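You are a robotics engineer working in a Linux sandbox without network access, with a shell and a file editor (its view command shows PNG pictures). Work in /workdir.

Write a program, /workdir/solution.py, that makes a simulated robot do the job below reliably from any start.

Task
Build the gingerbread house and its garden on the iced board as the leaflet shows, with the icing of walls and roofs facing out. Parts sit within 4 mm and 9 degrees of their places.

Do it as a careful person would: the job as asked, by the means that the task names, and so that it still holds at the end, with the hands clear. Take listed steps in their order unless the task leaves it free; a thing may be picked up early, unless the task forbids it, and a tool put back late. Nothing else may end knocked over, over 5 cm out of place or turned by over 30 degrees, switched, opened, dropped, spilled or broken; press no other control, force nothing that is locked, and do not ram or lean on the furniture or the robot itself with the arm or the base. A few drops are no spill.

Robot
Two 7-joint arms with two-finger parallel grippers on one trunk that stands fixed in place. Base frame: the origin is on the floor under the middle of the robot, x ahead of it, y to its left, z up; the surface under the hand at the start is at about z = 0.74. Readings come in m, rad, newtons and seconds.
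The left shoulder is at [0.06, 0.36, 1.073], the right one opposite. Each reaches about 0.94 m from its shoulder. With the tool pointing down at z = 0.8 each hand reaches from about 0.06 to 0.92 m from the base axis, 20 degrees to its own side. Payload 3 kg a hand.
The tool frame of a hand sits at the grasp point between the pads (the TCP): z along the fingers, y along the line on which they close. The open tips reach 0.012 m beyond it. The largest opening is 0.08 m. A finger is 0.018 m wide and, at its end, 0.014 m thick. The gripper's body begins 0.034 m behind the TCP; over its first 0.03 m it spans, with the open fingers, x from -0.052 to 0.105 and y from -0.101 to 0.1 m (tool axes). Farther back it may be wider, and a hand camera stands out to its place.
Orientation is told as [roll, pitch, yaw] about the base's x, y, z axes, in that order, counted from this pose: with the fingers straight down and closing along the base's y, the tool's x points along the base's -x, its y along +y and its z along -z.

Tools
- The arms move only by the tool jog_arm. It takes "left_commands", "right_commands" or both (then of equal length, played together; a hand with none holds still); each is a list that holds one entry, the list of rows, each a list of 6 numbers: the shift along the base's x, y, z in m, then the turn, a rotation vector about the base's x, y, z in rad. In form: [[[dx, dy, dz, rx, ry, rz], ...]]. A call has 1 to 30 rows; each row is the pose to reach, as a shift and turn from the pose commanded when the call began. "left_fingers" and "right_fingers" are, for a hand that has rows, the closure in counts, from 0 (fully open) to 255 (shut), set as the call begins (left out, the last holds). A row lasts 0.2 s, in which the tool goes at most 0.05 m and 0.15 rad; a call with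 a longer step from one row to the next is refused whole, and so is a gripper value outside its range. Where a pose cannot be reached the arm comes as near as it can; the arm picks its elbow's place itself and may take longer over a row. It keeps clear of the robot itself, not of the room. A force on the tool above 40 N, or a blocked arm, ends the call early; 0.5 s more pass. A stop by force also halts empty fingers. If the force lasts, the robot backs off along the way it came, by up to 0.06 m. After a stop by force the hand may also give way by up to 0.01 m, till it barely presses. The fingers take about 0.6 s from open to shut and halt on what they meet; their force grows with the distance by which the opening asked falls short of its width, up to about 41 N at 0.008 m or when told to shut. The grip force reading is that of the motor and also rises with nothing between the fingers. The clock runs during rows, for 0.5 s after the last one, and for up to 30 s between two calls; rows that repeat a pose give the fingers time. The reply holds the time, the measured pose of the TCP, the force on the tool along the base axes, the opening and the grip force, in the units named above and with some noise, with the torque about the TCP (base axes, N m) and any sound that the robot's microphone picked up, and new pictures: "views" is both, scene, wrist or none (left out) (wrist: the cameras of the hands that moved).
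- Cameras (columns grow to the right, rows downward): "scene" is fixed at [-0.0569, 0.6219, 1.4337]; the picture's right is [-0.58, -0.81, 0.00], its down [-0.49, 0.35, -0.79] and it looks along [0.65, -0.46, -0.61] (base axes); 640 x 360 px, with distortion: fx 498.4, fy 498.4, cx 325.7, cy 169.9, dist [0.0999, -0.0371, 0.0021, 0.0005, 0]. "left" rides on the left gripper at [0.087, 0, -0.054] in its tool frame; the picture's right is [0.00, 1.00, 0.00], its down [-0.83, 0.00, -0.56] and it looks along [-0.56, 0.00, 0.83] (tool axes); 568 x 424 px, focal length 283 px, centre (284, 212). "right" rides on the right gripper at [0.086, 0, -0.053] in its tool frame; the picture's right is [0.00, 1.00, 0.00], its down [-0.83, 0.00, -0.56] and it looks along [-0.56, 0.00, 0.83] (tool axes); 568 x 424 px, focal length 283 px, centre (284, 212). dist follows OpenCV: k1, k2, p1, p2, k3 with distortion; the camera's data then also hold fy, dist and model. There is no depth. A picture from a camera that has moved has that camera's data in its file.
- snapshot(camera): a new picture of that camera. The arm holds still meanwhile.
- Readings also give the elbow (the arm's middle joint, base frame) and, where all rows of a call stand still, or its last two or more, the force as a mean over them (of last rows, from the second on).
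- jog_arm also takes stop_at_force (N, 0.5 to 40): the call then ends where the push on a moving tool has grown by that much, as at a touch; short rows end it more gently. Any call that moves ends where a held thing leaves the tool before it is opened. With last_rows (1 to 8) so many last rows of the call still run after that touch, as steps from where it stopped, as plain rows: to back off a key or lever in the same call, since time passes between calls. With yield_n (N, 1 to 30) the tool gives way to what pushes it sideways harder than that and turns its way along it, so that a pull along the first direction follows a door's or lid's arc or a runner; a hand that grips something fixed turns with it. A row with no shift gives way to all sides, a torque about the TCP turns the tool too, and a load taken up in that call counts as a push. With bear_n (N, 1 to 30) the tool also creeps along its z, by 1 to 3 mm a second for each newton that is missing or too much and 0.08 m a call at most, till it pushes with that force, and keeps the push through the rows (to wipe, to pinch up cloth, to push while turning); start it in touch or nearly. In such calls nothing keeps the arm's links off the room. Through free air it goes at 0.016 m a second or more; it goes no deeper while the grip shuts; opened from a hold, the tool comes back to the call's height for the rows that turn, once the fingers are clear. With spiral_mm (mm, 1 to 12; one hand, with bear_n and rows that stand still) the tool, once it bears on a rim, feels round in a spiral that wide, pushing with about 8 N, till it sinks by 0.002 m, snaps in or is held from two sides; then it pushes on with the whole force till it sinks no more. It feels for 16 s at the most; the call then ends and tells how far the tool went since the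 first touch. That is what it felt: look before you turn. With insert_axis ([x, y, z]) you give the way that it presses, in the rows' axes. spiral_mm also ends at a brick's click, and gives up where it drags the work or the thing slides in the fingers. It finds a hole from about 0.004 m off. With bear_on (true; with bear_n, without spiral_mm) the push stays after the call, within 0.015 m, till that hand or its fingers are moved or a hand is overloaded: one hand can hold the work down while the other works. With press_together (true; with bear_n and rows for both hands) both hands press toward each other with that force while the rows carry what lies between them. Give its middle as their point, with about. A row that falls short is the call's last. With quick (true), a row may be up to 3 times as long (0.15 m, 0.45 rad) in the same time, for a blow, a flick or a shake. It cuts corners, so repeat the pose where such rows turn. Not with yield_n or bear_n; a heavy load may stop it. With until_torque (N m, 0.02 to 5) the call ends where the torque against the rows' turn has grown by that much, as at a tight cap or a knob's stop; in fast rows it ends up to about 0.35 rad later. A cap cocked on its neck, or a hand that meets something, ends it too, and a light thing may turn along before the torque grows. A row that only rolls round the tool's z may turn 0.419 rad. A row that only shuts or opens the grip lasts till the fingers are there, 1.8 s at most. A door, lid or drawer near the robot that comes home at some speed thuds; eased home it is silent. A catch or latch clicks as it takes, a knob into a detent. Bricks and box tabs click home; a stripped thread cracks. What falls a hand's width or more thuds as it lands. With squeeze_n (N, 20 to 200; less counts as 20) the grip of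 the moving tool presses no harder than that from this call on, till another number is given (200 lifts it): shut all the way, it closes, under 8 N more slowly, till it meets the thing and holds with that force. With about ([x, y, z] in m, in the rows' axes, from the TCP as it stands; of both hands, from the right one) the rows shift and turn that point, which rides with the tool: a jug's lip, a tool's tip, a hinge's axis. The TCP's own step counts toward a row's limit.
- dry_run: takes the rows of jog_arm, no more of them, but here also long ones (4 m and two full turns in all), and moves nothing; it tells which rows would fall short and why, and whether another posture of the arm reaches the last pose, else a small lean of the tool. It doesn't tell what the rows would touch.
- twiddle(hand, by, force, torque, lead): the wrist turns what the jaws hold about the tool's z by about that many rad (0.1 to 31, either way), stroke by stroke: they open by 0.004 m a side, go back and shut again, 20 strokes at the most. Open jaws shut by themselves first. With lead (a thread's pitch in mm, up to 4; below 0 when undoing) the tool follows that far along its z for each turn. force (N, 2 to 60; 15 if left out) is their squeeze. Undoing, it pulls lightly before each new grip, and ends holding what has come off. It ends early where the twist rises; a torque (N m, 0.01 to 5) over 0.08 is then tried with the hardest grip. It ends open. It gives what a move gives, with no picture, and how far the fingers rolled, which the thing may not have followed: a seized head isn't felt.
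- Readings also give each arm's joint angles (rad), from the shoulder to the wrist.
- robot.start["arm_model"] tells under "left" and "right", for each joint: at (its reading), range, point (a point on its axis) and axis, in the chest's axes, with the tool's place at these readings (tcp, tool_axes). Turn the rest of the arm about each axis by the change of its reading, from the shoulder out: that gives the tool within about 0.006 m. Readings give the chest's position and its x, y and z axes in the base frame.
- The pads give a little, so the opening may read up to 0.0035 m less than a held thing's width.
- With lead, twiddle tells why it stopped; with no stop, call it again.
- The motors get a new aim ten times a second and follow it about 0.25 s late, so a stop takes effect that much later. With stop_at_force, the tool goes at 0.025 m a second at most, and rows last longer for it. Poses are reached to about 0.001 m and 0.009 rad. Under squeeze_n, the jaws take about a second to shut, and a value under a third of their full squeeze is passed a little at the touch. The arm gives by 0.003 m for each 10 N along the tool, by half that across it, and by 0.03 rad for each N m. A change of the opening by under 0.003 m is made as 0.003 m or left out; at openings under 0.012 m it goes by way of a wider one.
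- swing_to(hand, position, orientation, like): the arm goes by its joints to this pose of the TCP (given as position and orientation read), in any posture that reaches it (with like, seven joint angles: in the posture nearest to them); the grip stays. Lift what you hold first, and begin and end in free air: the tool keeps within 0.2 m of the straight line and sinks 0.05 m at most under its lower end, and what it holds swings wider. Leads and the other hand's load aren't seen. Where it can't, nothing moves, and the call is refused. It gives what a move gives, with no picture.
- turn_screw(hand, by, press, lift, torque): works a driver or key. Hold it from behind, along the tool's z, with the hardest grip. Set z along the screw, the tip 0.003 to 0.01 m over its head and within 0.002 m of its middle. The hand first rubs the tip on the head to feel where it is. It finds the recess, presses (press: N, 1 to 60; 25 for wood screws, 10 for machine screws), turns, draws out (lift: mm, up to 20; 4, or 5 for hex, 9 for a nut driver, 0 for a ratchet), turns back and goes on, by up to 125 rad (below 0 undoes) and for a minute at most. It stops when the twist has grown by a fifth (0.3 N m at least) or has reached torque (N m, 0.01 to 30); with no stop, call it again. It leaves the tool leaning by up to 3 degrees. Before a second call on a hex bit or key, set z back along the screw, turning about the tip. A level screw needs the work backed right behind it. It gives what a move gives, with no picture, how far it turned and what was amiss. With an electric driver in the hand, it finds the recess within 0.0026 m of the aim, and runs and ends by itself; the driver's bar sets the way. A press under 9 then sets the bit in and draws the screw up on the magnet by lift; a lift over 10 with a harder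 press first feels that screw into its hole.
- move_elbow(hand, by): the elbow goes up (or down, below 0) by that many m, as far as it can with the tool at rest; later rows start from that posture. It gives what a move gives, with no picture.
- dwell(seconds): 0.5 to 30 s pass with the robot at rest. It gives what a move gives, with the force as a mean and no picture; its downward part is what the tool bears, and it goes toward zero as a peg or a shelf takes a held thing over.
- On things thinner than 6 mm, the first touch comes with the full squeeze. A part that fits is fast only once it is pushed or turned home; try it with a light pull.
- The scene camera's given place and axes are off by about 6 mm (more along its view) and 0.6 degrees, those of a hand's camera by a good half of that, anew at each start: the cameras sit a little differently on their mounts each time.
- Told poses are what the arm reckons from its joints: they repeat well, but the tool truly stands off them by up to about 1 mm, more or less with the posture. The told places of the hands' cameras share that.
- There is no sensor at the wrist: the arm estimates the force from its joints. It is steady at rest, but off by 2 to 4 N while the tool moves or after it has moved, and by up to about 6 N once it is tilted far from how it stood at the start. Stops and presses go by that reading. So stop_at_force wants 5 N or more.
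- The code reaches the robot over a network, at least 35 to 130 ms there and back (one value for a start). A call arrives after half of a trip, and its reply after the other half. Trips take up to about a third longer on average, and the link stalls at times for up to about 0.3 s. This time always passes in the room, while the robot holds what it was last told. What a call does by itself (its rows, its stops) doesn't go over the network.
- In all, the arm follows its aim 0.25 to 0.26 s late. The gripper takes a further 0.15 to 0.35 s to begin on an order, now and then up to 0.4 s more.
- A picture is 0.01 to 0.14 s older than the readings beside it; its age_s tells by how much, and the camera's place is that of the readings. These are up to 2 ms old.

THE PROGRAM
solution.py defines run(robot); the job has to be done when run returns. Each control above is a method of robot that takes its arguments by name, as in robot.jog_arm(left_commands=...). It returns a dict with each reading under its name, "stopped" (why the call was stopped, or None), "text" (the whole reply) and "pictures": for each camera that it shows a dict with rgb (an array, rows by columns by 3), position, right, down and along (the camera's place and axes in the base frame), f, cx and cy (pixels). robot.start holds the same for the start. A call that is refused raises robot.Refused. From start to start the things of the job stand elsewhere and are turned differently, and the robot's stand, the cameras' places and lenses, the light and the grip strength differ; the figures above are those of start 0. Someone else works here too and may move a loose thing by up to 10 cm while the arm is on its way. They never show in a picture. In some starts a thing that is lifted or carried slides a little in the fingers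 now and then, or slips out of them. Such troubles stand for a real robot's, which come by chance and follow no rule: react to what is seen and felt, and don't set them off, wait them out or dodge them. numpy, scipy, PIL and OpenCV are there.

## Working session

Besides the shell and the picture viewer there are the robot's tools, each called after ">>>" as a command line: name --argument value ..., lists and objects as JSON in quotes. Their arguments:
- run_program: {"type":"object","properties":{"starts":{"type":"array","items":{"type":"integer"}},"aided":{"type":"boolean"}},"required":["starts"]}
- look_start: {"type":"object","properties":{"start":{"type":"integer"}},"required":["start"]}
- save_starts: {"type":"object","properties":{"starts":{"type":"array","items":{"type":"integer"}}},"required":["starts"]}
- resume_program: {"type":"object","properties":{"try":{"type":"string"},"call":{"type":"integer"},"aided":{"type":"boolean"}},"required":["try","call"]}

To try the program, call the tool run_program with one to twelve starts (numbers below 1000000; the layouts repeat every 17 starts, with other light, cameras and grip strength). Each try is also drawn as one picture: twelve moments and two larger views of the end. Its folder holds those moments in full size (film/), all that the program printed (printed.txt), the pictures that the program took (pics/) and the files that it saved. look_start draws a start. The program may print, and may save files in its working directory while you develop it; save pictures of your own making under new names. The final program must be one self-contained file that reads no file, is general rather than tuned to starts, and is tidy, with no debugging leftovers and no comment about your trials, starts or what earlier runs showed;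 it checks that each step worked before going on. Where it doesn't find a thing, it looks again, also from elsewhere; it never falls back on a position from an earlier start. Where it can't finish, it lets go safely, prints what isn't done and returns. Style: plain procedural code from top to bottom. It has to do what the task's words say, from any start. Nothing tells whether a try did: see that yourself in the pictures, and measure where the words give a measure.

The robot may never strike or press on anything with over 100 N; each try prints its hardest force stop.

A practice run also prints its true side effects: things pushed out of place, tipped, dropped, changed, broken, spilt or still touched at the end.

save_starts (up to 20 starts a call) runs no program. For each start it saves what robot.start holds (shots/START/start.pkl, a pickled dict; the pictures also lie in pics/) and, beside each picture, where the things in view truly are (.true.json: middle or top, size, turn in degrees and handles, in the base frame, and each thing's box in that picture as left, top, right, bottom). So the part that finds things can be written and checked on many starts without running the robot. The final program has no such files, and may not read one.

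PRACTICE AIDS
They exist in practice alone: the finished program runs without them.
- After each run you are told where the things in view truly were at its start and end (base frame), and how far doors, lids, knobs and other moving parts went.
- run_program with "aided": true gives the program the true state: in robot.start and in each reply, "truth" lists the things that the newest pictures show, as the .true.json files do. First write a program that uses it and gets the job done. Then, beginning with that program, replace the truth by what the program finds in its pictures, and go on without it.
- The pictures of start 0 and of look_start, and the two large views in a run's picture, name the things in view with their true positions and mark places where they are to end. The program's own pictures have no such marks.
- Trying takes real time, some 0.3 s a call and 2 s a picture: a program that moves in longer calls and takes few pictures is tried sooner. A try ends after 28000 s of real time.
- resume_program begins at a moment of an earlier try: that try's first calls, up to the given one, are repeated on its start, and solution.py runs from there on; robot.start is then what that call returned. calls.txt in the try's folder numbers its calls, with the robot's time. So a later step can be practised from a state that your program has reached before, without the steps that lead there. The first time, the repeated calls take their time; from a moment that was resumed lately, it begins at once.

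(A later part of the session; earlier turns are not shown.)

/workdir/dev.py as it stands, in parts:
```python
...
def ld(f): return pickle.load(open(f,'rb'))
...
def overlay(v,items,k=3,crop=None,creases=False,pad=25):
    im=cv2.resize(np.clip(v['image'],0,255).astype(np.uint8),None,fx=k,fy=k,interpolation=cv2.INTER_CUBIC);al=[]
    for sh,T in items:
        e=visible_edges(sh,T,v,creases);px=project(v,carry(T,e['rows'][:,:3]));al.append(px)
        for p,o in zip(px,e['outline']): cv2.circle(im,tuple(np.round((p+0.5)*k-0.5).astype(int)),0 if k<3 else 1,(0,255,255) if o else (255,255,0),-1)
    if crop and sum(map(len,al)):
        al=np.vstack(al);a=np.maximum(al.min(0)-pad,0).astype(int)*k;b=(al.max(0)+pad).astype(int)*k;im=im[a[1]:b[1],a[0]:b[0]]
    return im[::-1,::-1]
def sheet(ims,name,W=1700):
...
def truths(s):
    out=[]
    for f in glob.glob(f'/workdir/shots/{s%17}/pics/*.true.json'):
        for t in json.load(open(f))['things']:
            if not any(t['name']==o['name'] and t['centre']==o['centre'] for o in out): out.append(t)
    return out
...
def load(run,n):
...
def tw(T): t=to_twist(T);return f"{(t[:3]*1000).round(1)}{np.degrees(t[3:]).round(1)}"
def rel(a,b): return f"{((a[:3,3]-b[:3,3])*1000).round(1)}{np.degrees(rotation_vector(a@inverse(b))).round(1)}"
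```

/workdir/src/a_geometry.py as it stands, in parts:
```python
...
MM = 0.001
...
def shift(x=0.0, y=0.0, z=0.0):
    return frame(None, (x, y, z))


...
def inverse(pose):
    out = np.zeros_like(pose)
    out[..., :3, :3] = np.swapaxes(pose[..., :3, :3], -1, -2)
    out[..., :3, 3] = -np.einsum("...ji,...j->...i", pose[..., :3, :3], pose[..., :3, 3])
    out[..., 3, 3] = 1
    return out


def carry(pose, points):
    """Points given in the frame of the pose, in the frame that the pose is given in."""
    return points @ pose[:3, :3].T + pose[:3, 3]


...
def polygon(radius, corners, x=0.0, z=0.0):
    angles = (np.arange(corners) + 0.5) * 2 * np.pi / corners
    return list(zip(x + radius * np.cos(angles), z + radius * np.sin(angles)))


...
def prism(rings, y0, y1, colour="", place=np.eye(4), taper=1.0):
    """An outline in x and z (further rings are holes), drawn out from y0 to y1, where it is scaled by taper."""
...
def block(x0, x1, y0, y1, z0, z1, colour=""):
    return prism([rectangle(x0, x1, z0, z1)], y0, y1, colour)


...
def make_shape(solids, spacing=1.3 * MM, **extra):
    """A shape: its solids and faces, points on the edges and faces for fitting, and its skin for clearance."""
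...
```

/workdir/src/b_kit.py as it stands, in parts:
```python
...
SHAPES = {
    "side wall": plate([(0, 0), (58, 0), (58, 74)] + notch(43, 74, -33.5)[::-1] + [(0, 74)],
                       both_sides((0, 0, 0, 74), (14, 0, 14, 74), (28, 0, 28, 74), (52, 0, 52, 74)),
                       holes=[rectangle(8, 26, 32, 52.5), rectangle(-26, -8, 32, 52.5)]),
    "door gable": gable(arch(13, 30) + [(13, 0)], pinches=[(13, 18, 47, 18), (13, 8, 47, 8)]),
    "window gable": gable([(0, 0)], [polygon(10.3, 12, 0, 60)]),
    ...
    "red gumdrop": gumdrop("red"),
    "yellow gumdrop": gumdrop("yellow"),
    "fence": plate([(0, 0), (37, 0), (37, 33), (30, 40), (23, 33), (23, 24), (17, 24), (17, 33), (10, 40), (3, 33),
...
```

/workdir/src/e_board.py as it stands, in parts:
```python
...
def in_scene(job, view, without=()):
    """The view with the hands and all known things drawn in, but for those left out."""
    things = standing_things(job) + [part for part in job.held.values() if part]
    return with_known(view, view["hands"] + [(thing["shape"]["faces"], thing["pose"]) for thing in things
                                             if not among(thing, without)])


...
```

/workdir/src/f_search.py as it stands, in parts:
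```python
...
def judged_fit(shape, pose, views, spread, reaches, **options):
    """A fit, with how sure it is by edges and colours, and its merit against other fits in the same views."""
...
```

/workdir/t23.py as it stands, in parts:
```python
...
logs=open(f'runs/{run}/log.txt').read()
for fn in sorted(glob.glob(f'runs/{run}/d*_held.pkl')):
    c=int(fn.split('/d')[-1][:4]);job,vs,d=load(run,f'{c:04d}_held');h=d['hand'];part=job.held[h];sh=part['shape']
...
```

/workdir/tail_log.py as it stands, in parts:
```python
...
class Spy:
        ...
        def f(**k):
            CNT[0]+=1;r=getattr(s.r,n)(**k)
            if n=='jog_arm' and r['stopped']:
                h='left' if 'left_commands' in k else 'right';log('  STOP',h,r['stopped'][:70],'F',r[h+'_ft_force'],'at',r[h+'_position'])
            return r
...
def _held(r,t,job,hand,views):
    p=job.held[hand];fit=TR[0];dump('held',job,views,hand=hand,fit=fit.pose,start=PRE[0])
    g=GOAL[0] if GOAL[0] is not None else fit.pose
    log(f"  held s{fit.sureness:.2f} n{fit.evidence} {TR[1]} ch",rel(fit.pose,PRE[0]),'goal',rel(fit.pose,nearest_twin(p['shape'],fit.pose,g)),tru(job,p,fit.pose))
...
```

```bash
cd /workdir && cat dev.py tail_log.py cfg.py lg.sh t24.py ed.py build.py
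```

```text
import glob,pickle,time,json
for f in sorted(glob.glob('/workdir/src/*.py')): exec(compile(open(f).read(),f,'exec'))
np.set_printoptions(suppress=True,linewidth=170,precision=3)
def mk(pic,bal=np.ones(3),M=np.eye(4)): return with_known(make_view(pic,bal),[])
def ld(f): return pickle.load(open(f,'rb'))
def truthpose(t):
    n=t['name'].replace('gingerbread ','');c=np.array(t['centre']);y=t['yaw']*DEG
    if n=='roof': return n,shift(c[0],c[1],0.743)@turn(z=y+90*DEG)@turn(x=-90*DEG)@shift(z=-0.031)
    if n=='gumdrop': return 'red gumdrop',shift(c[0],c[1],0.74)
    return n,shift(c[0],c[1],t['foot_top_z'][0])@turn(z=y)
def overlay(v,items,k=3,crop=None,creases=False,pad=25):
    im=cv2.resize(np.clip(v['image'],0,255).astype(np.uint8),None,fx=k,fy=k,interpolation=cv2.INTER_CUBIC);al=[]
    for sh,T in items:
        e=visible_edges(sh,T,v,creases);px=project(v,carry(T,e['rows'][:,:3]));al.append(px)
        for p,o in zip(px,e['outline']): cv2.circle(im,tuple(np.round((p+0.5)*k-0.5).astype(int)),0 if k<3 else 1,(0,255,255) if o else (255,255,0),-1)
    if crop and sum(map(len,al)):
        al=np.vstack(al);a=np.maximum(al.min(0)-pad,0).astype(int)*k;b=(al.max(0)+pad).astype(int)*k;im=im[a[1]:b[1],a[0]:b[0]]
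    return im[::-1,::-1]
def sheet(ims,name,W=1700):
    rows=[];cur=[];w=0
    for im in ims:
        if cur and w+im.shape[1]>W: rows.append(cur);cur=[];w=0
        cur.append(im);w+=im.shape[1]
    rows.append(cur);out=np.zeros((sum(max(i.shape[0] for i in r) for r in rows),max(sum(i.shape[1] for i in r) for r in rows),3),np.uint8);y=0
    for r in rows:
        x=0
        for im in r: out[y:y+im.shape[0],x:x+im.shape[1]]=im;x+=im.shape[1]
        y+=max(i.shape[0] for i in r)
    cv2.imwrite(f'/workdir/pics/{name}.png',out[...,::-1])
ML=from_twist(np.array([2.1,-1.8,3.9,-1.4,1.2,-0.6])/1000);MR=from_twist(np.array([1.1,-4.9,6.4,-3.7,2.4,1.3])/1000)
def v9(n,h):
    d=ld(f'runs/009_start59/{n}.pkl');return mk(d['pic'],[1/1.06,1,1/.965] if h=='l' else [1,1,1],ML if h=='l' else MR),d
def tool(r,h): return frame(Rotation.from_euler('xyz',r[h+'_orientation']).as_matrix()@np.diag([-1.,1,-1]),r[h+'_position'])
def truths(s):
    out=[]
    for f in glob.glob(f'/workdir/shots/{s%17}/pics/*.true.json'):
        for t in json.load(open(f))['things']:
            if not any(t['name']==o['name'] and t['centre']==o['centre'] for o in out): out.append(t)
    return out
def survey(s):
    d=ld(sorted(glob.glob(f'/workdir/runs/*_start{s}/survey.pkl'))[-1])
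    full=lambda v: dict(v,**{k:x for k,x in make_view(v['picture'],d['balance'][v['hand']]).items() if k in('image','maps')})
    job=SimpleNamespace(robot=None,reading=d['reading'],table=d['board'][2,3]-BOARD_HEIGHT,board=dict(shape=BOARD,pose=d['board']),parts=[],held=dict.fromkeys(HANDS),in_hand={},random=np.random.default_rng(1),arms=d['arms'],mount=d['mount'],balance=d['balance'],lens=d['lens'])
    job.bias={h:np.zeros(3) for h in HANDS};job.offset=dict(job.bias);job.fixtures=[job.board];job.aim={h:tool_pose(job,h) for h in HANDS}
    return job,[full(v) for v in d['close']],[full(v) for v in d['views']]
def img(v,k=1): return cv2.resize(np.clip(v['image'],0,255).astype(np.uint8)[::-1,::-1],None,fx=k,fy=k,interpolation=cv2.INTER_AREA)
def scene(s):
    job,c,v=survey(s);F=ld(f'found{s}.pkl');job.fixtures.append(dict(shape=LEAFLET,pose=F[-1][1],margin=3*MM))
    job.parts=[dict(kind=k,shape=SHAPES[k],pose=settled(job,SHAPES[k],T)) for k,T in F[:-1]];job.fixtures+=racks_under(job,job.parts)
    job.setbacks={h:[] for h in HANDS};job.stands=[];job.width={}
    return job
def desc(h,base=None):
    T=(h.stop.pose if base is None else base)@h.grip
    return f"{h.hand[0]} w{h.width*1000:.0f} p{(h.grip[:3,3]*1000).round().astype(int)} z{T[:3,2].round(2)} c{h.cost:.1f}"+(f" g{h.gap*1000:.1f} s{h.stop.cost:.1f}" if hasattr(h,'gap') else '')
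def upto(s,n):
    job=scene(s)
    for i,st in enumerate(STEPS):
        goal=job.board['pose']@st['pose']
        part=min([p for p in job.parts if p['kind']==st['kind'] and 'done' not in p],key=lambda p:np.linalg.norm((p['pose']-goal)[:3,3]-(0,np.sign(st['pose'][1,3]),0)))
        if part['shape']['plate']: job.stands.append(shift(*part['pose'][:2,3],job.table+RACK_FLOOR)@turn(z=np.arctan2(part['pose'][1,0],part['pose'][0,0])))
        if i==n: return job,part,st,goal
        part['pose']=goal;part['done']=1
def load(run,n):
    f=sorted(glob.glob(f'/workdir/runs/{run}/d{n:04d}_*.pkl' if isinstance(n,int) else f'/workdir/runs/{run}/d{n}*.pkl'))[0];d=ld(f)
    job=SimpleNamespace(robot=None,random=np.random.default_rng(1),watching=None,overview=[],**{k:d[k] for k in('reading','table','in_hand','width','stands','mount','balance','lens','arms','aim','setbacks')})
    for k in('offset','bias','sag'): setattr(job,k,d.get(k,{h:np.zeros(3) for h in HANDS}))
    job.parts=[dict(kind=k,shape=SHAPES[k],pose=T) for k,T in d['parts']];job.held={h:job.parts[i[0]] if i else None for h,i in d['held'].items()}
    job.board=dict(shape=BOARD,pose=d['board']);job.leaflet=dict(shape=LEAFLET,pose=d['leaflet'],margin=3*MM);job.fixtures=[job.leaflet,job.board]
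    for T,b in d['racks']: job.fixtures.append(dict(shape=rack_shape(b[0,0]/MM,b[1,0]/MM),pose=T))
    vs=[]
    for v in d['views']:
        p=dict(v['picture'],rgb=cv2.imdecode(v['picture']['rgb'],1)[...,::-1]);m=make_view(p,job.balance[v['hand']]);vs.append(dict(v,picture=p,image=m['image'],maps=m['maps']))
    return job,vs,d
def tw(T): t=to_twist(T);return f"{(t[:3]*1000).round(1)}{np.degrees(t[3:]).round(1)}"
def rel(a,b): return f"{((a[:3,3]-b[:3,3])*1000).round(1)}{np.degrees(rotation_vector(a@inverse(b))).round(1)}"
import pickle,time,traceback,json
np.set_printoptions(suppress=True,linewidth=200,precision=2)
LOG=open('log.txt','w');CNT=[0];JOB=[None];ONLY=globals().get('ONLY',99);SAVE=globals().get('SAVE',True)
def log(*a):
    j=JOB[0];print(f"[{CNT[0]} {j.reading['t'] if j else 0:.0f}s]",*a,file=LOG,flush=True)
def slim(v): return {k:x for k,x in v.items() if k not in('image','maps','depth','known','gains','edges')}
def state(job):
    return dict(parts=[(p['kind'],p['pose']) for p in job.parts],held={h:[i for i,p in enumerate(job.parts) if p is job.held[h]] for h in HANDS},in_hand=dict(job.in_hand),width=dict(job.width),board=job.board and job.board['pose'],table=job.table,
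      leaflet=job.leaflet and job.leaflet['pose'],racks=[(f['pose'],f['shape']['box']) for f in job.fixtures[2:]],stands=list(job.stands),mount=job.mount,offset=job.offset,bias=job.bias,sag=dict(job.sag),balance=job.balance,lens=job.lens,arms=job.arms,aim=dict(job.aim),setbacks=job.setbacks,
      reading={k:v for k,v in job.reading.items() if k!='pictures'},calls=CNT[0])
def dump(name,job,views=(),**k):
    if SAVE:
        vs=[]
        for v in views:
            v=slim(v);p=dict(v['picture']);p['rgb']=cv2.imencode('.jpg',p['rgb'][...,::-1],[1,97,cv2.IMWRITE_JPEG_SAMPLING_FACTOR,cv2.IMWRITE_JPEG_SAMPLING_FACTOR_444])[1];v['picture']=p;vs.append(v)
        pickle.dump(dict(state(job),views=vs,**k),open(f'd{CNT[0]:04d}_{name}.pkl','wb'))
def tw(T): t=to_twist(T);return f"{(t[:3]*1000).round(1)}{np.degrees(t[3:]).round(1)}"
def rel(a,b): return f"{((a[:3,3]-b[:3,3])*1000).round(1)}{np.degrees(rotation_vector(a@inverse(b))).round(1)}"
def tru(job,part,pose):
    T=[t for t in job.reading.get('truth') or [] if part['kind'].split()[-1] in t['name']]
    if not T: return ''
    c=carry(pose,part['shape']['corners']);c=(c.min(0)+c.max(0))/2;t=min(T,key=lambda t:np.linalg.norm(c-t['centre']))
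    return f" TRUE{((np.array(t['centre'])-c)*1000).round(1)} yaw{t['yaw']} tilt{t['tilt']}"
def desc(h,base=None):
    T=(h.stop.pose if base is None else base)@h.grip if base is not None or hasattr(h,'stop') else h.grip
    return f"{h.hand[0]} w{h.width*1000:.0f} p{(h.grip[:3,3]*1000).round().astype(int)} z{T[:3,2].round(2)} c{h.cost:.1f}"+(f" g{h.gap*1000:.1f} s{h.stop.cost:.1f}" if hasattr(h,'gap') else '')
def wrap(name,before=None,after=None):
    f=globals()[name]
    def g(*a,**k):
        c=before(*a,**k) if before else None;t0=time.process_time()
        r=f(*a,**k)
        if after: after(r,time.process_time()-t0,*a,**k)
        return r
    globals()[name]=g
class Spy:
    def __init__(s,r): s.r=r;s.start=r.start;s.Refused=r.Refused
    def __getattr__(s,n):
        def f(**k):
            CNT[0]+=1;r=getattr(s.r,n)(**k)
            if n=='jog_arm' and r['stopped']:
                h='left' if 'left_commands' in k else 'right';log('  STOP',h,r['stopped'][:70],'F',r[h+'_ft_force'],'at',r[h+'_position'])
            return r
        return f
GOAL=[None]
wrap('find_plan',None,lambda P,t,job,part,stops:(dump('plan',job,part=[i for i,p in enumerate(job.parts) if p is part][0],stops=stops),log('PLAN',part['kind'],f'{t:.0f}s',P and (desc(P.first)+' > '+(desc(P.last)+(' GOAL' if any(P.last.stop is s for s in stops) else ' REST') if P.last else 'MEET '+desc(P.taker,P.meeting)+str(P.meeting[:3,3]))))))
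wrap('put',lambda job,part,hold:GOAL.__setitem__(0,hold.stop.pose))
wrap('watch',None,lambda r,t,job,hold,*a:log('  watch',job.watching and tw(job.watching[1]@job.lens[job.watching[0]])))
def _hb(job,hand,views): PRE[0]=shifted(tool_pose(job,hand),job.sag[hand])@job.in_hand[hand]
def _held(r,t,job,hand,views):
    p=job.held[hand];fit=TR[0];dump('held',job,views,hand=hand,fit=fit.pose,start=PRE[0])
    g=GOAL[0] if GOAL[0] is not None else fit.pose
    log(f"  held s{fit.sureness:.2f} n{fit.evidence} {TR[1]} ch",rel(fit.pose,PRE[0]),'goal',rel(fit.pose,nearest_twin(p['shape'],fit.pose,g)),tru(job,p,fit.pose))
PRE=[None];TR=[None,None,None];ALL=[]
wrap('fit_held',_hb,_held)
def _tr(r,t,job,shape,pose,*a): TR[:]=r,('stay' if r is ALL[0] else f'MOVED from {ALL[0].sureness:.2f}')+f'/{len(ALL)}',pose;LAST[0]=(r,pose)
wrap('tracked_fit',lambda *a:ALL.clear(),_tr)
LAST=[None]
wrap('judged_fit',None,lambda r,t,shape,pose,*a,**k:(LAST.__setitem__(0,(r,pose)),ALL.append(r) if len(ALL)<30 else 0))
def _tv(v,t,job,hand): VIEWS.append(v);del VIEWS[:-2]
VIEWS=[];wrap('take_view',None,_tv)
def _co(job,part,hold,tool):
    r,p=LAST[0];dump('grip',job,VIEWS[-1:],fit=r.pose,start=p,kind=part['kind']);log(f"  grip s{r.sureness:.2f} c{r.colour:.1f} n{r.evidence} {TR[1]}",rel(r.pose,p),tru(job,part,r.pose))
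wrap('close_on',_co,lambda r,t,job,part,hold,tool:log('  opening',job.reading[hold.hand+'_opening'],'F',job.reading[hold.hand+'_ft_force']))
def _cp(r,t,job,part,hand):
    dump('placed',job,VIEWS);log('  PLACED',part['kind'],f's{TR[0].sureness:.2f} n{TR[0].evidence} {TR[1]}',part['pose'] is not None and (rel(part['pose'],nearest_twin(part['shape'],part['pose'],GOAL[0]))+tru(job,part,part['pose'])))
wrap('check_placed',None,_cp)
_review=review
def review(job,part,views,doubt):
    old=part['pose'];_review(job,part,views,doubt)
    if part['pose'] is not old: log('  REVIEW',part['kind'],'lost' if part['pose'] is None else rel(part['pose'],old),f"s{LAST[0][0].sureness:.2f}")
wrap('search_near',lambda job,point,views:dump('near',job,views,point=point),lambda r,t,job,point,views:log('  NEAR',point,f'{t:.0f}s missing',[p['kind'] for p in missing_parts(job)],len(r)))
wrap('search_table',lambda job:dump('table',job,job.overview),lambda r,t,job:log('  TABLE',f'{t:.0f}s missing',[p['kind'] for p in missing_parts(job)],len(r)))
wrap('calibrate',lambda job,views,things,r:len(things)>1 and dump('calib',job,views),lambda r,t,job,views,things,re:log('  CALIB',f'{r:.2f} {t:.0f}s',tw(things[0]['pose']),[(tw(job.mount[h]),(job.offset[h]*1000).round(1),(job.bias[h]*1000).round(1)) for h in HANDS]))
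wrap('search',None,lambda r,t,job,shape,*a:log('    search',[k for k in SHAPES if SHAPES[k] is shape][0],r and f"s{r.sureness:.2f} {tw(r.pose)}") if job.stands or r is None or r.sureness<.6 else None)
_init=Trouble.__init__
def _ti(s,*a):
    _init(s,*a);log('TROUBLE',*a,LAST[0] and f"s{LAST[0][0].sureness:.2f} n{LAST[0][0].evidence}")
    if JOB[0].board: dump('trouble',JOB[0],VIEWS,fit=LAST[0] and LAST[0][0].pose)
Trouble.__init__=_ti
wrap('new_job',None,lambda job,t,robot:JOB.__setitem__(0,job))
T0=time.time()
def _wo(job,step):
    if STEPS.index(step)>=ONLY if False else [s['name'] for s in STEPS].index(step['name'])>=ONLY: raise SystemError('only')
    if time.time()-T0>globals().get('CAP',9999): log('CAP');raise SystemError('cap')
    log('STEP',step['name'])
wrap('work_on',_wo)
_run=run
def run(robot):
    t0=time.time()
    try: _run(Spy(robot))
    except SystemError: pass
    except Exception: log(traceback.format_exc());print(traceback.format_exc()[-600:])
    job=JOB[0];dump('end',job);print(f'{CNT[0]} calls {time.time()-t0:.0f}s real {time.process_time():.0f}s cpu')
    if job.board:
        for st in STEPS:
            ps=[p for p in job.parts if p['kind']==st['kind'] and p['pose'] is not None];g=job.board['pose']@st['pose']
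            if ps: p=min(ps,key=lambda p:misfit(p['shape'],p['pose'],g)[0]);log('END',st['name'],rel(p['pose'],nearest_twin(p['shape'],p['pose'],g)))
CAP=2700
#!/bin/bash
# lg.sh run from to
awk -v a=${2:-0} -v b=${3:-99999} '{n=substr($1,2)+0; if(n>=a&&n<=b)print}' runs/$1/log.txt | sed -E 's/\[ +/[/g; s/ +\]/]/g; s/  +/ /g; s/stopped in row ([0-9]+) \([a-z]+ hand\): the force on the tool/r\1/; s/-0\. /0 /g; s/ yaw(-?[0-9]+)\.0/ y\1/' | cut -c1-${4:-170}
from dev import *
import sys
ims=[]
for a in sys.argv[1:]:
    run,n=a.split(':');job,vs,d=load(run,f'{int(n):04d}_held');part=job.held[d['hand']]
    for v in vs:
        w=in_scene(job,v,[part]);im=overlay(w,[(part['shape'],d['fit'])],k=3,crop=True,creases=True,pad=20)
        ims.append(im)
sheet(ims,'a')
def sub(f,a,b,n=1):
    f=f if '.' in f else __import__('glob').glob(f'/workdir/src/{f}_*.py')[0]
    s=open(f).read();assert s.count(a)>=1,(f,a);assert n==0 or s.count(a)==1,('many',f,a);open(f,'w').write(s.replace(a,b))
def redef(f,name,text):
    import re
    f=f if '.' in f else __import__('glob').glob(f'/workdir/src/{f}_*.py')[0]
    s=open(f).read();m=re.search(r'^def '+name+r'\(.*?(?=^\S|\Z)',s,re.S|re.M) 
    i=s.index('def '+name+'(') if s.startswith('def '+name+'(') else s.index('\ndef '+name+'(')+1
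    m=re.search(r'\n\n\n(?=\S)|\Z',s[i:]);j=i+m.start()
    rest=s[j:] if text.strip() else s[j:].lstrip('\n')
    open(f,'w').write((s[:i]+text.strip('\n')+rest).rstrip('\n')+'\n')
import glob,sys
s=''.join(open(f).read().rstrip('\n')+'\n\n\n' for f in sorted(glob.glob('/workdir/src/*.py'))).rstrip('\n')+'\n'
for t in sys.argv[1:]: s+='\n\n'+open(t).read()
compile(s,'solution.py','exec');open('/workdir/solution.py','w').write(s);print(len(s.splitlines()),'lines')
```

```bash
cd /workdir && export OMP_NUM_THREADS=1 OPENBLAS_NUM_THREADS=1 && ./lg.sh 014_start9 265 330 && python t24.py 014_start9:287 014_start22:303
```

```text
[266 513s] held s0.41 n241 stay/21 ch [0.1 0.2 -0.1][0.1 0. -0.] goal [0 0. 0.8][0.4 0.3 -0.3] TRUE[1.9 11.2 4.9] y88 tilt45
[270 519s] PLACED roof s0.69 n357 MOVED from 0.34/5 [2.4 1.5 -0.4][0 -0.1 0.2] TRUE[0.4 4.6 5.9] y90 tilt45
[270 519s] STEP left roof
[270 519s] PLAN roof 2s l w22 p[0 -17 31] z[0. 0 -1.] c0.8 g8.0 s0.0 > l w22 p[0 -17 31] z[0. 0. -1.] c0.8 g8.0 s0.0 GOAL
[277 538s] watch [629.8 8. 1003.3][38.2 139.2 80.3]
[278 539s] grip s0.88 c0.9 n176 stay/1 [0.4 -0.6 -0.][0 -0.1 0.] TRUE[0. 5.2 5.9] y90 tilt45
[282 546s] opening 0.0191 F [-1.5, -1.2, 3.8]
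[287 551s] held s0.51 n356 MOVED from 0.40/21 ch [3.8 -0.7 -0.8][0.6 -0.1 0.4] goal [4. -0.5 26.9][0.3 -0.3 0.5] TRUE[-5.2 5.7 5.7] y90 tilt45
[291 556s] held s0.50 n344 stay/21 ch [0.5 0 0.][0 -0.1 -0.] goal [0.4 -0.6 11.][-0.3 0 -0.1] TRUE[-5.5 5.6 5.4] y90 tilt45
[294 561s] held s0.48 n332 stay/21 ch [0.1 -0.2 0.1][0 0. -0.1] goal [0.3 0.2 0.8][-0.3 0 -0.2] TRUE[-5.3 5.8 5.6] y90 tilt45
[298 566s] PLACED roof s0.85 n361 MOVED from 0.40/2 [-5.2 -0.5 -0.9][-0.8 0. 0.3] TRUE[0 5.3 6.] y90 tilt45
[298 566s] STEP left roof
[298 566s] PLAN roof 2s l w22 p[0 -17 31] z[0 -0.01 -1.] c0.8 g6.8 s0.0 > l w22 p[0 -17 31] z[0. 0. -1.] c0.8 g8.0 s0.0 GOAL
[305 581s] watch [759.6 91. 979.6][-131.9 0.5 0.6]
[306 582s] grip s0.89 c0.9 n174 stay/1 [0.2 -0.2 -0.3][0 0 -0.] TRUE[-0.2 5.5 6.4] y90 tilt45
[310 589s] opening 0.0191 F [-1.1, 0.7, 4.5]
[315 594s] held s0.53 n416 MOVED from 0.33/20 ch [2.3 -0.1 0.5][0.6 0. 0.] goal [2.3 -0.5 27.8][0.2 0.1 0.1] TRUE[-3.6 4.7 4.8] y90 tilt44
[318 598s] held s0.56 n395 stay/5 ch [0. -0.1 -0.][0.1 -0.1 0.] goal [0. -0.2 10.4][0.2 0.1 0.2] TRUE[-4.3 5.4 5.2] y90 tilt44
[321 602s] held s0.53 n364 MOVED from 0.33/21 ch [1.6 -1.4 -1.1][-2.4 0. 0.1] goal [1.6 -1.5 -0.3][-2.1 0.1 0.2] TRUE[-4.8 5.7 6.] y90 tilt44
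[325 607s] PLACED roof s0.81 n434 MOVED from 0.49/2 [-3.2 -0.8 -1.1][-2.1 0.2 -0.] TRUE[0 5.1 5.8] y90 tilt45
[325 607s] STEP left roof
[325 607s] PLAN roof 2s l w22 p[0 -17 31] z[0 -0.04 -1.] c0.8 g8.0 s0.0 > l w22 p[0 -17 31] z[0. 0. -1.] c0.8 g8.0 s0.0 GOAL
[330 617s] watch [578.4 129.1 972.2][-139.4 -36.8 -79.9]
```

View /workdir/pics/a.png

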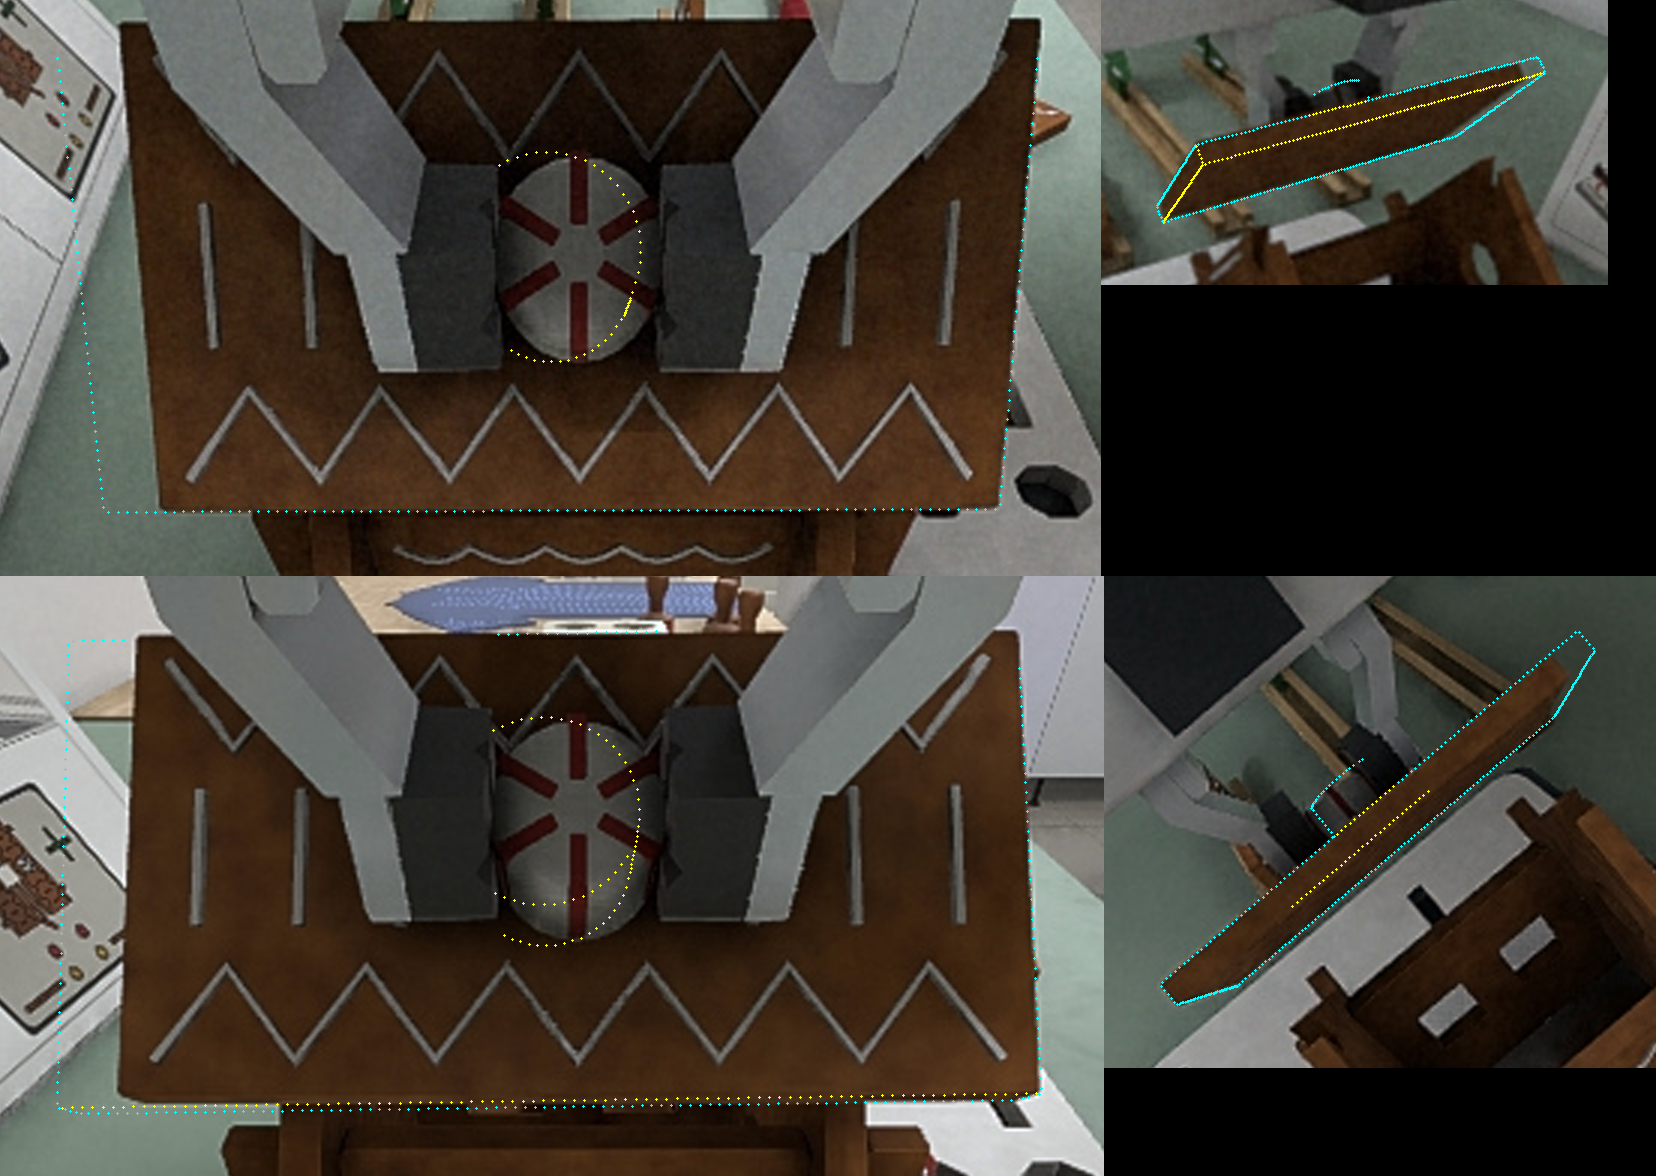

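```bash
cd /workdir && export OMP_NUM_THREADS=1 OPENBLAS_NUM_THREADS=1 && cat > t26.py <<'E'
from dev import *
import collections
S=collections.defaultdict(set)
for s in range(17):
    for t in truths(s):
        S[t['name']].add(tuple(t.get('size',[])))
for k,v in S.items(): print(k,sorted(v)[:8],len(v))
print([t for t in truths(0) if 'roof' in t['name'] or 'chimney' in t['name']])
E
python t26.py
```

```text
gingerbread side wall [(0.116, 0.007, 0.074)] 1
gingerbread door gable [(0.127, 0.007, 0.103)] 1
gingerbread window gable [(0.127, 0.007, 0.103)] 1
gingerbread roof [(0.062, 0.125, 0.02)] 1
gingerbread ridge [(0.12, 0.007, 0.038)] 1
gingerbread chimney [(0.028, 0.024, 0.04)] 1
gingerbread door [(0.025, 0.007, 0.05)] 1
tall fir foot [(0.058, 0.007, 0.087)] 1
tall fir tip [(0.058, 0.007, 0.092)] 1
short fir foot [(0.05, 0.007, 0.065)] 1
short fir tip [(0.05, 0.007, 0.066)] 1
gingerbread fence [(0.074, 0.007, 0.04)] 1
gumdrop [(0.018, 0.018, 0.025)] 1
[{'name': 'gingerbread roof', 'centre': [0.545, 0.358, 0.75], 'size': [0.062, 0.125, 0.02], 'yaw': -3.0, 'tilt': 0, 'foot_top_z': [0.74, 0.76], 'box': [203, 226, 280, 276]}, {'name': 'gingerbread roof', 'centre': [0.493, -0.23, 0.75], 'size': [0.062, 0.125, 0.02], 'yaw': -70.0, 'tilt': 0, 'foot_top_z': [0.74, 0.76], 'box': [444, 137, 489, 164]}, {'name': 'gingerbread chimney', 'centre': [0.848, 0.258, 0.76], 'size': [0.028, 0.024, 0.04], 'yaw': -26.0, 'tilt': 0, 'foot_top_z': [0.74, 0.78], 'box': [209, 136, 220, 144]}]
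```

```bash
cd /workdir && export OMP_NUM_THREADS=1 OPENBLAS_NUM_THREADS=1 && cat > t26.py <<'E'
from dev import *
import sys
def roofL(L,W=62,r=11,h=17):
    return make_shape([block(-L/2, L/2, -3, 3, 31-W/2, 31+W/2, "brown"), prism([polygon(r, 20, 0, 31)], -h, -3, "white")],colour="brown",plate=False,twins=[np.eye(4)])
ims=[]
for run,n in (('014_start9','0287_held'),('014_start22','0303_held'),('014_start9','0298_placed'),('014_start9','0278_grip')):
    job,vs,d=load(run,n)
    part=job.held[d['hand']] if 'hand' in d else min([p for p in job.parts if p['kind']=='roof'],key=lambda p:-p['pose'][2,3])
    T=d.get('start',part['pose'])
    w=[in_scene(job,v,[part]) for v in vs]
    for L in (114,116,118,120,122,125):
        sh=roofL(L);f=judged_fit(sh,T,w,np.repeat([4*MM,.03],3),(12,12,9,7,5,4,3,2,2,2),creases=True)
        print(run,n,L,round(f.sureness,2),rel(f.pose,T))
    if 'held' not in n:
        ims+=[overlay(v,[(SHAPES['roof'],part['pose'])],k=3,crop=True,creases=True,pad=20) for v in w]
sheet(ims,'a')
E
python t26.py
```

```text
014_start9 0287_held 114 0.75 [ 1.4 -0.7 -0.7][0.4 0.2 0.1]
014_start9 0287_held 116 0.77 [ 0.3 -0.6 -0.6][0.5 0.3 0.1]
014_start9 0287_held 118 0.76 [-0.5 -1.3 -1.4][ 0.6 -0.6  0.7]
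014_start9 0287_held 120 0.62 [-1.6 -0.7 -0.7][0.4 0.2 0.1]
014_start9 0287_held 122 0.62 [-2.6 -0.7 -0.7][0.5 0.2 0.1]
014_start9 0287_held 125 0.51 [ 4.1 -0.7 -0.8][0.3 0.2 0.1]
014_start22 0303_held 114 0.71 [-1.7  0.4 -0.1][-0.8  0.5  0.5]
014_start22 0303_held 116 0.81 [0.4 0.1 0.3][-0.7 -0.  -0.2]
014_start22 0303_held 118 0.78 [-0.4  0.1  0.3][-0.6  0.  -0.3]
014_start22 0303_held 120 0.67 [-1.4  0.2  0.2][-0.6 -0.  -0.4]
014_start22 0303_held 122 0.58 [-2.1  0.5 -0.2][-0.9 -0.4 -0.7]
014_start22 0303_held 125 0.48 [-3.7  0.5 -0.2][-0.8 -0.4 -0.7]
014_start9 0298_placed 114 0.7 [-5.3 -0.1  0.1][-0.1  0.1 -0.1]
014_start9 0298_placed 116 0.67 [-4.3 -0.1 -0. ][-0.2  0.1 -0. ]
014_start9 0298_placed 118 0.71 [-3.3 -0.2 -0.1][-0.3  0.1 -0. ]
014_start9 0298_placed 120 0.66 [-2.3 -0.1 -0. ][-0.3  0.1 -0. ]
014_start9 0298_placed 122 0.59 [1.3 0.4 0.6][ 0.6 -0.1  0. ]
014_start9 0298_placed 125 0.85 [ 0.1 -0.2 -0.1][-0.2 -0.   0. ]
014_start9 0278_grip 114 0.64 [-4.8 -0.7 -0.1][-0.7  0.3 -0.2]
014_start9 0278_grip 116 0.59 [-4.2 -0.8 -0.2][ 0.1 -0.7  0.3]
014_start9 0278_grip 118 0.56 [-1.7  3.1  3.5][-3.4 -0.9  2.5]
014_start9 0278_grip 120 0.79 [0.6 4.1 3.9][ 0.2 -0.1 -0.3]
014_start9 0278_grip 122 0.89 [1.5 2.2 2.4][ 0.   1.3 -1.8]
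014_start9 0278_grip 125 0.89 [ 0.3 -0.7 -0.1][ 0.2 -0.7  0.3]
```

View /workdir/pics/a.png

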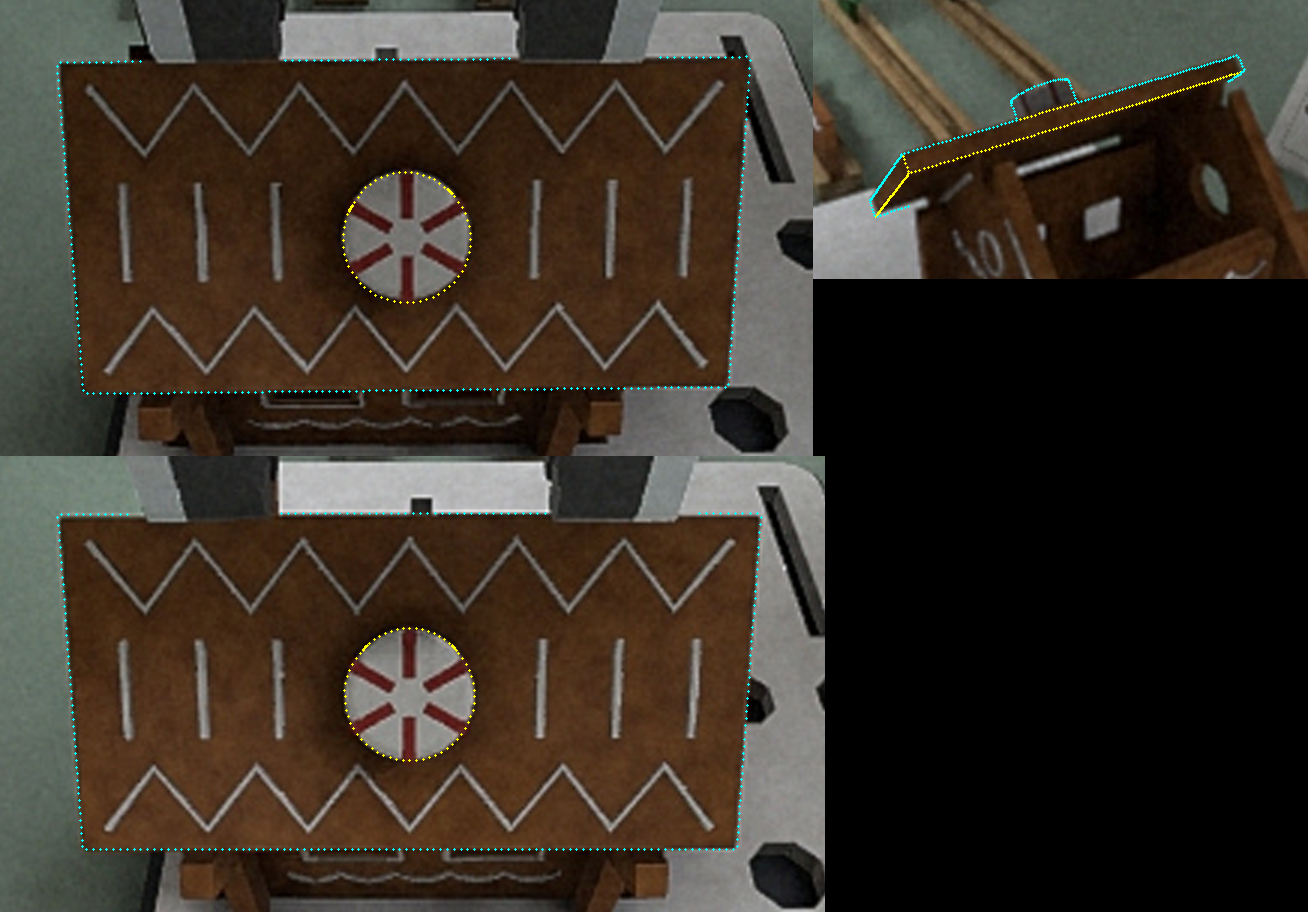

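```bash
cd /workdir && export OMP_NUM_THREADS=1 OPENBLAS_NUM_THREADS=1 && cat > t26.py <<'E'
from dev import *
import sys,re
def squashed(shape, direction, share):
    solids = []
    for solid in shape["solids"]:
        along = (direction @ solid["place"][:3,:3])[::2]; middle = carry(inverse(solid["place"]), shape["middle"])[::2]
        rings = [(ring - (1 - share) * np.outer((ring - middle) @ along, along)) / MM for ring in solid["rings"]]
        solids.append(prism(rings, solid["low"][1] / MM, solid["high"][1] / MM, solid["colour"], solid["place"], solid["taper"]))
    return shape|make_shape(solids)
for run in ('014_start9','014_start22','014_start36','014_start0'):
  seen=set()
  for f in sorted(glob.glob(f'runs/{run}/d*_held.pkl')):
    d=ld(f);h=d['hand'];kind=d['parts'][d['held'][h][0]][0]
    dirn=d['in_hand'][h][1,:3]
    key=(kind,h,tuple(np.abs(dirn).round(1)))
    if key in seen or (abs(dirn[1])>.5 and kind not in('red gumdrop','yellow gumdrop')): continue
    seen.add(key)
    job,vs,d=load(run,f.split('/d')[-1][:-4]);part=job.held[h];w=[in_scene(job,v,[part]) for v in vs];out=[]
    for k in (.88,.9,.92,.94,.96,.98,1):
        sh=squashed(part['shape'],dirn,k);ft=judged_fit(sh,d['start'],w,np.repeat([1*MM,.01],3),(7,5,4,3,2,2),creases=True);out.append(round(ft.sureness,2))
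    print(run,f[-13:-9],kind,dirn.round(2),d['width'][h],d['reading'][h+'_opening'],d['reading'][h+'_grasp_force'],np.array(out))
E
python t26.py
```

```text
014_start9 0258 roof [-0.49  0.    0.87] 0.022000000000000002 0.0193 21.7 [0.43 0.5  0.74 0.62 0.5  0.32 0.31]
014_start9 0287 roof [-1.    0.01  0.  ] 0.022 0.0191 22.3 [0.7  0.8  0.79 0.83 0.6  0.57 0.36]
014_start9 0506 roof [ 0.48 -0.08  0.87] 0.021999999999999995 0.0193 22.0 [0.21 0.25 0.43 0.45 0.4  0.27 0.31]
014_start9 0544 roof [ 0.52 -0.07  0.85] 0.021999999999999995 0.0193 22.0 [0.45 0.44 0.57 0.68 0.6  0.6  0.56]
014_start22 0303 roof [-1.    0.    0.01] 0.022 0.0195 16.3 [0.59 0.72 0.74 0.83 0.65 0.46 0.34]
014_start22 0477 roof [-0.  0. -1.] 0.022000000000000002 0.0195 17.0 [0.48 0.49 0.55 0.59 0.59 0.54 0.49]
014_start22 1039 tall fir tip [ 1. -0. -0.] 0.037 0.035 16.3 [0.64 0.69 0.73 0.79 0.85 0.79 0.71]
014_start22 1116 short fir tip [ 1.  0. -0.] 0.032 0.0301 17.1 [0.64 0.76 0.77 0.78 0.71 0.63 0.6 ]
014_start22 1152 red gumdrop [1. 0. 0.] 0.0172 0.0158 15.4 [0.57 0.59 0.7  0.73 0.65 0.63 0.59]
014_start22 1189 red gumdrop [1. 0. 0.] 0.0172 0.0158 15.9 [0.58 0.52 0.56 0.59 0.54 0.55 0.6 ]
014_start36 0325 roof [-1.    0.    0.01] 0.022 0.0192 21.4 [0.7  0.64 0.71 0.7  0.52 0.35 0.31]
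014_start36 0366 roof [ 0.47 -0.01 -0.88] 0.022000000000000002 0.0185 21.0 [0.74 0.59 0.65 0.46 0.51 0.35 0.31]
014_start0 0250 roof [ 1. -0.  0.] 0.022 0.0193 17.8 [0.51 0.62 0.82 0.76 0.58 0.59 0.43]
014_start0 0333 roof [-0.45 -0.   -0.89] 0.021999999999999995 0.0196 17.6 [0.31 0.39 0.52 0.54 0.36 0.35 0.33]
014_start0 0714 tall fir tip [-1.  0. -0.] 0.037 0.0347 17.1 [0.66 0.7  0.79 0.8  0.74 0.7  0.67]
014_start0 0743 red gumdrop [-1. -0. -0.] 0.0172 0.0154 18.3 [0.58 0.65 0.6  0.56 0.58 0.57 0.36]
014_start0 0785 red gumdrop [1. 0. 0.] 0.0172 0.0156 19.6 [0.69 0.66 0.69 0.72 0.71 0.68 0.63]
014_start0 0824 yellow gumdrop [-1. -0.  0.] 0.0172 0.0154 19.0 [0.76 0.74 0.73 0.78 0.71 0.71 0.71]
014_start0 0855 yellow gumdrop [ 1. -0.  0.] 0.0172 0.0156 20.0 [0.72 0.75 0.79 0.81 0.82 0.72 0.59]
```

```bash
cd /workdir && export OMP_NUM_THREADS=1 OPENBLAS_NUM_THREADS=1 && grep -n "chimney" runs/014_start9/log.txt | head -12 | cut -c1-200; ls runs/014_start9 | grep -v pkl; cat runs/014_start9/printed.txt | head -30
```

```text
186:[635 1066s] STEP chimney
187:[635 1066s] PLAN chimney 3s l w26 p[ 0  0 19] z[ 0. -0. -1.] c0.1 g8.0 s0.0 > l w26 p[ 0  0 19] z[ 0.  0. -1.] c0.1 g8.0 s0.0 GOAL
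190:[647 1094s] TROUBLE the left hand did not get hold of the chimney: wrong width s0.91 n151
192:[664 1124s] STEP chimney
193:[664 1124s] PLAN chimney 2s l w23 p[ 0  0 29] z[ 0.  0. -1.] c0.1 g8.0 s0.0 > l w23 p[ 0  0 29] z[ 0.  0. -1.] c0.2 g5.4 s0.0 GOAL
195:[670 1145s] TROUBLE the chimney is not where it was s0.00 n141
196:[687 1175s]   REVIEW chimney lost s0.00
197:[687 1175s]     search chimney s0.40 [631.6 512.9 739. ][ -2.2   0.3 145.1]
198:[687 1175s]     search chimney s0.32 [630.8 515.8 739.2][ 2.3 -6.6 56.5]
199:[687 1175s]   NEAR [0.61 0.59 0.76] 1s missing ['chimney'] 1
200:[713 1222s]     search chimney s0.31 [630.1 515.1 738.9][-2.1 -3.  78.1]
201:[713 1222s]     search chimney s0.35 [630.  517.4 738.5][ 5.1 -6.7 54.9]
calls.txt
film
film.png
log.txt
pics
printed.txt
solution.py
left roof: the roof is not seen well in the left hand
right roof: the roof is not seen well in the left hand
chimney: the left hand did not get hold of the chimney: wrong width
chimney: the chimney is not where it was
chimney: no way was found to move the chimney
chimney: no way was found to move the chimney
chimney: no way was found to move the chimney
chimney: no way was found to move the chimney
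chimney: no way was found to move the chimney
chimney: no way was found to move the chimney
chimney: no way was found to move the chimney
chimney: no way was found to move the chimney
chimney: no way was found to move the chimney
chimney: no way was found to move the chimney
chimney: no way was found to move the chimney
chimney: no way was found to move the chimney
1255 calls 2747s real 359s cpu
```

```bash
cd /workdir && export OMP_NUM_THREADS=1 OPENBLAS_NUM_THREADS=1 && ./lg.sh 014_start9 635 720; sed -n 641,648p runs/014_start9/calls.txt | cut -c1-260; cat > t27.py <<'E'
from dev import *
ims=[]
for n in ('0641_grip','0642_grip','0643_grip','0664_near','0670_trouble','0687_near'):
    try: job,vs,d=load('014_start9',n)
    except IndexError: continue
    part=[p for p in job.parts if p['kind']=='chimney'][0]
    T=part['pose']
    if '687' in n: T=shift(.631,.514,.74)
    print(n,tw(T))
    for v in vs[:4]:
        ims.append(overlay(in_scene(job,v,[part]),[(part['shape'],T)],k=4,crop=True,creases=True,pad=22))
sheet(ims,'a')
E
python t27.py
```

```text
[635 1066s] REVIEW window gable [-0.5 -0.1 0.][0 0. -0.5] s0.01
[635 1066s] PLACED roof s0.59 n320 stay/5 [0 0 0.8][-0.3 0.1 0.2] TRUE[0 6.2 4.8] y-90 tilt45
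[635 1066s] STEP chimney
[635 1066s] PLAN chimney 3s l w26 p[0 0 19] z[0. 0 -1.] c0.1 g8.0 s0.0 > l w26 p[0 0 19] z[0. 0. -1.] c0.1 g8.0 s0.0 GOAL
[640 1083s] watch [687.2 -74.5 1000.7][19.3 139.7 97.7]
[641 1084s] grip s0.91 c1.0 n151 stay/1 [-0.2 -0.1 -0.2][0.1 0 -0.1] TRUE[-0.2 0.4 1.6] y60 tilt0
[647 1094s] TROUBLE the left hand did not get hold of the chimney: wrong width s0.91 n151
[664 1124s] NEAR [0.61 0.59 0.76] 0s missing [] 0
[664 1124s] STEP chimney
[664 1124s] PLAN chimney 2s l w23 p[0 0 29] z[0. 0. -1.] c0.1 g8.0 s0.0 > l w23 p[0 0 29] z[0. 0. -1.] c0.2 g5.4 s0.0 GOAL
[669 1144s] watch [655.8 17.3 1018.][-117.4 -67.2 -66.9]
[670 1145s] TROUBLE the chimney is not where it was s0.00 n141
[687 1175s] REVIEW chimney lost s0.00
[687 1175s] search chimney s0.40 [631.6 512.9 739.][-2.2 0.3 145.1]
[687 1175s] search chimney s0.32 [630.8 515.8 739.2][2.3 -6.6 56.5]
[687 1175s] NEAR [0.61 0.59 0.76] 1s missing ['chimney'] 1
[713 1222s] search chimney s0.31 [630.1 515.1 738.9][-2.1 -3. 78.1]
[713 1222s] search chimney s0.35 [630. 517.4 738.5][5.1 -6.7 54.9]
[713 1222s] NEAR [0.63 0.51 0.76] 2s missing ['chimney'] 1
641 1084.1 s jog_arm
642 1086.6 s jog_arm
643 1088.8 s jog_arm
644 1090.0 s jog_arm
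645 1090.9 s jog_arm
646 1091.9 s jog_arm
647 1093.7 s jog_arm
648 1093.9 s dry_run
0641_grip [612.3 593.6 738.6][ 0.  -0.1 61.5]
0664_near [612.3 593.6 738.6][ 0.  -0.1 61.5]
0670_trouble [612.3 593.6 738.6][ 0.  -0.1 61.5]
0687_near [631. 514. 740.][0. 0. 0.]
```

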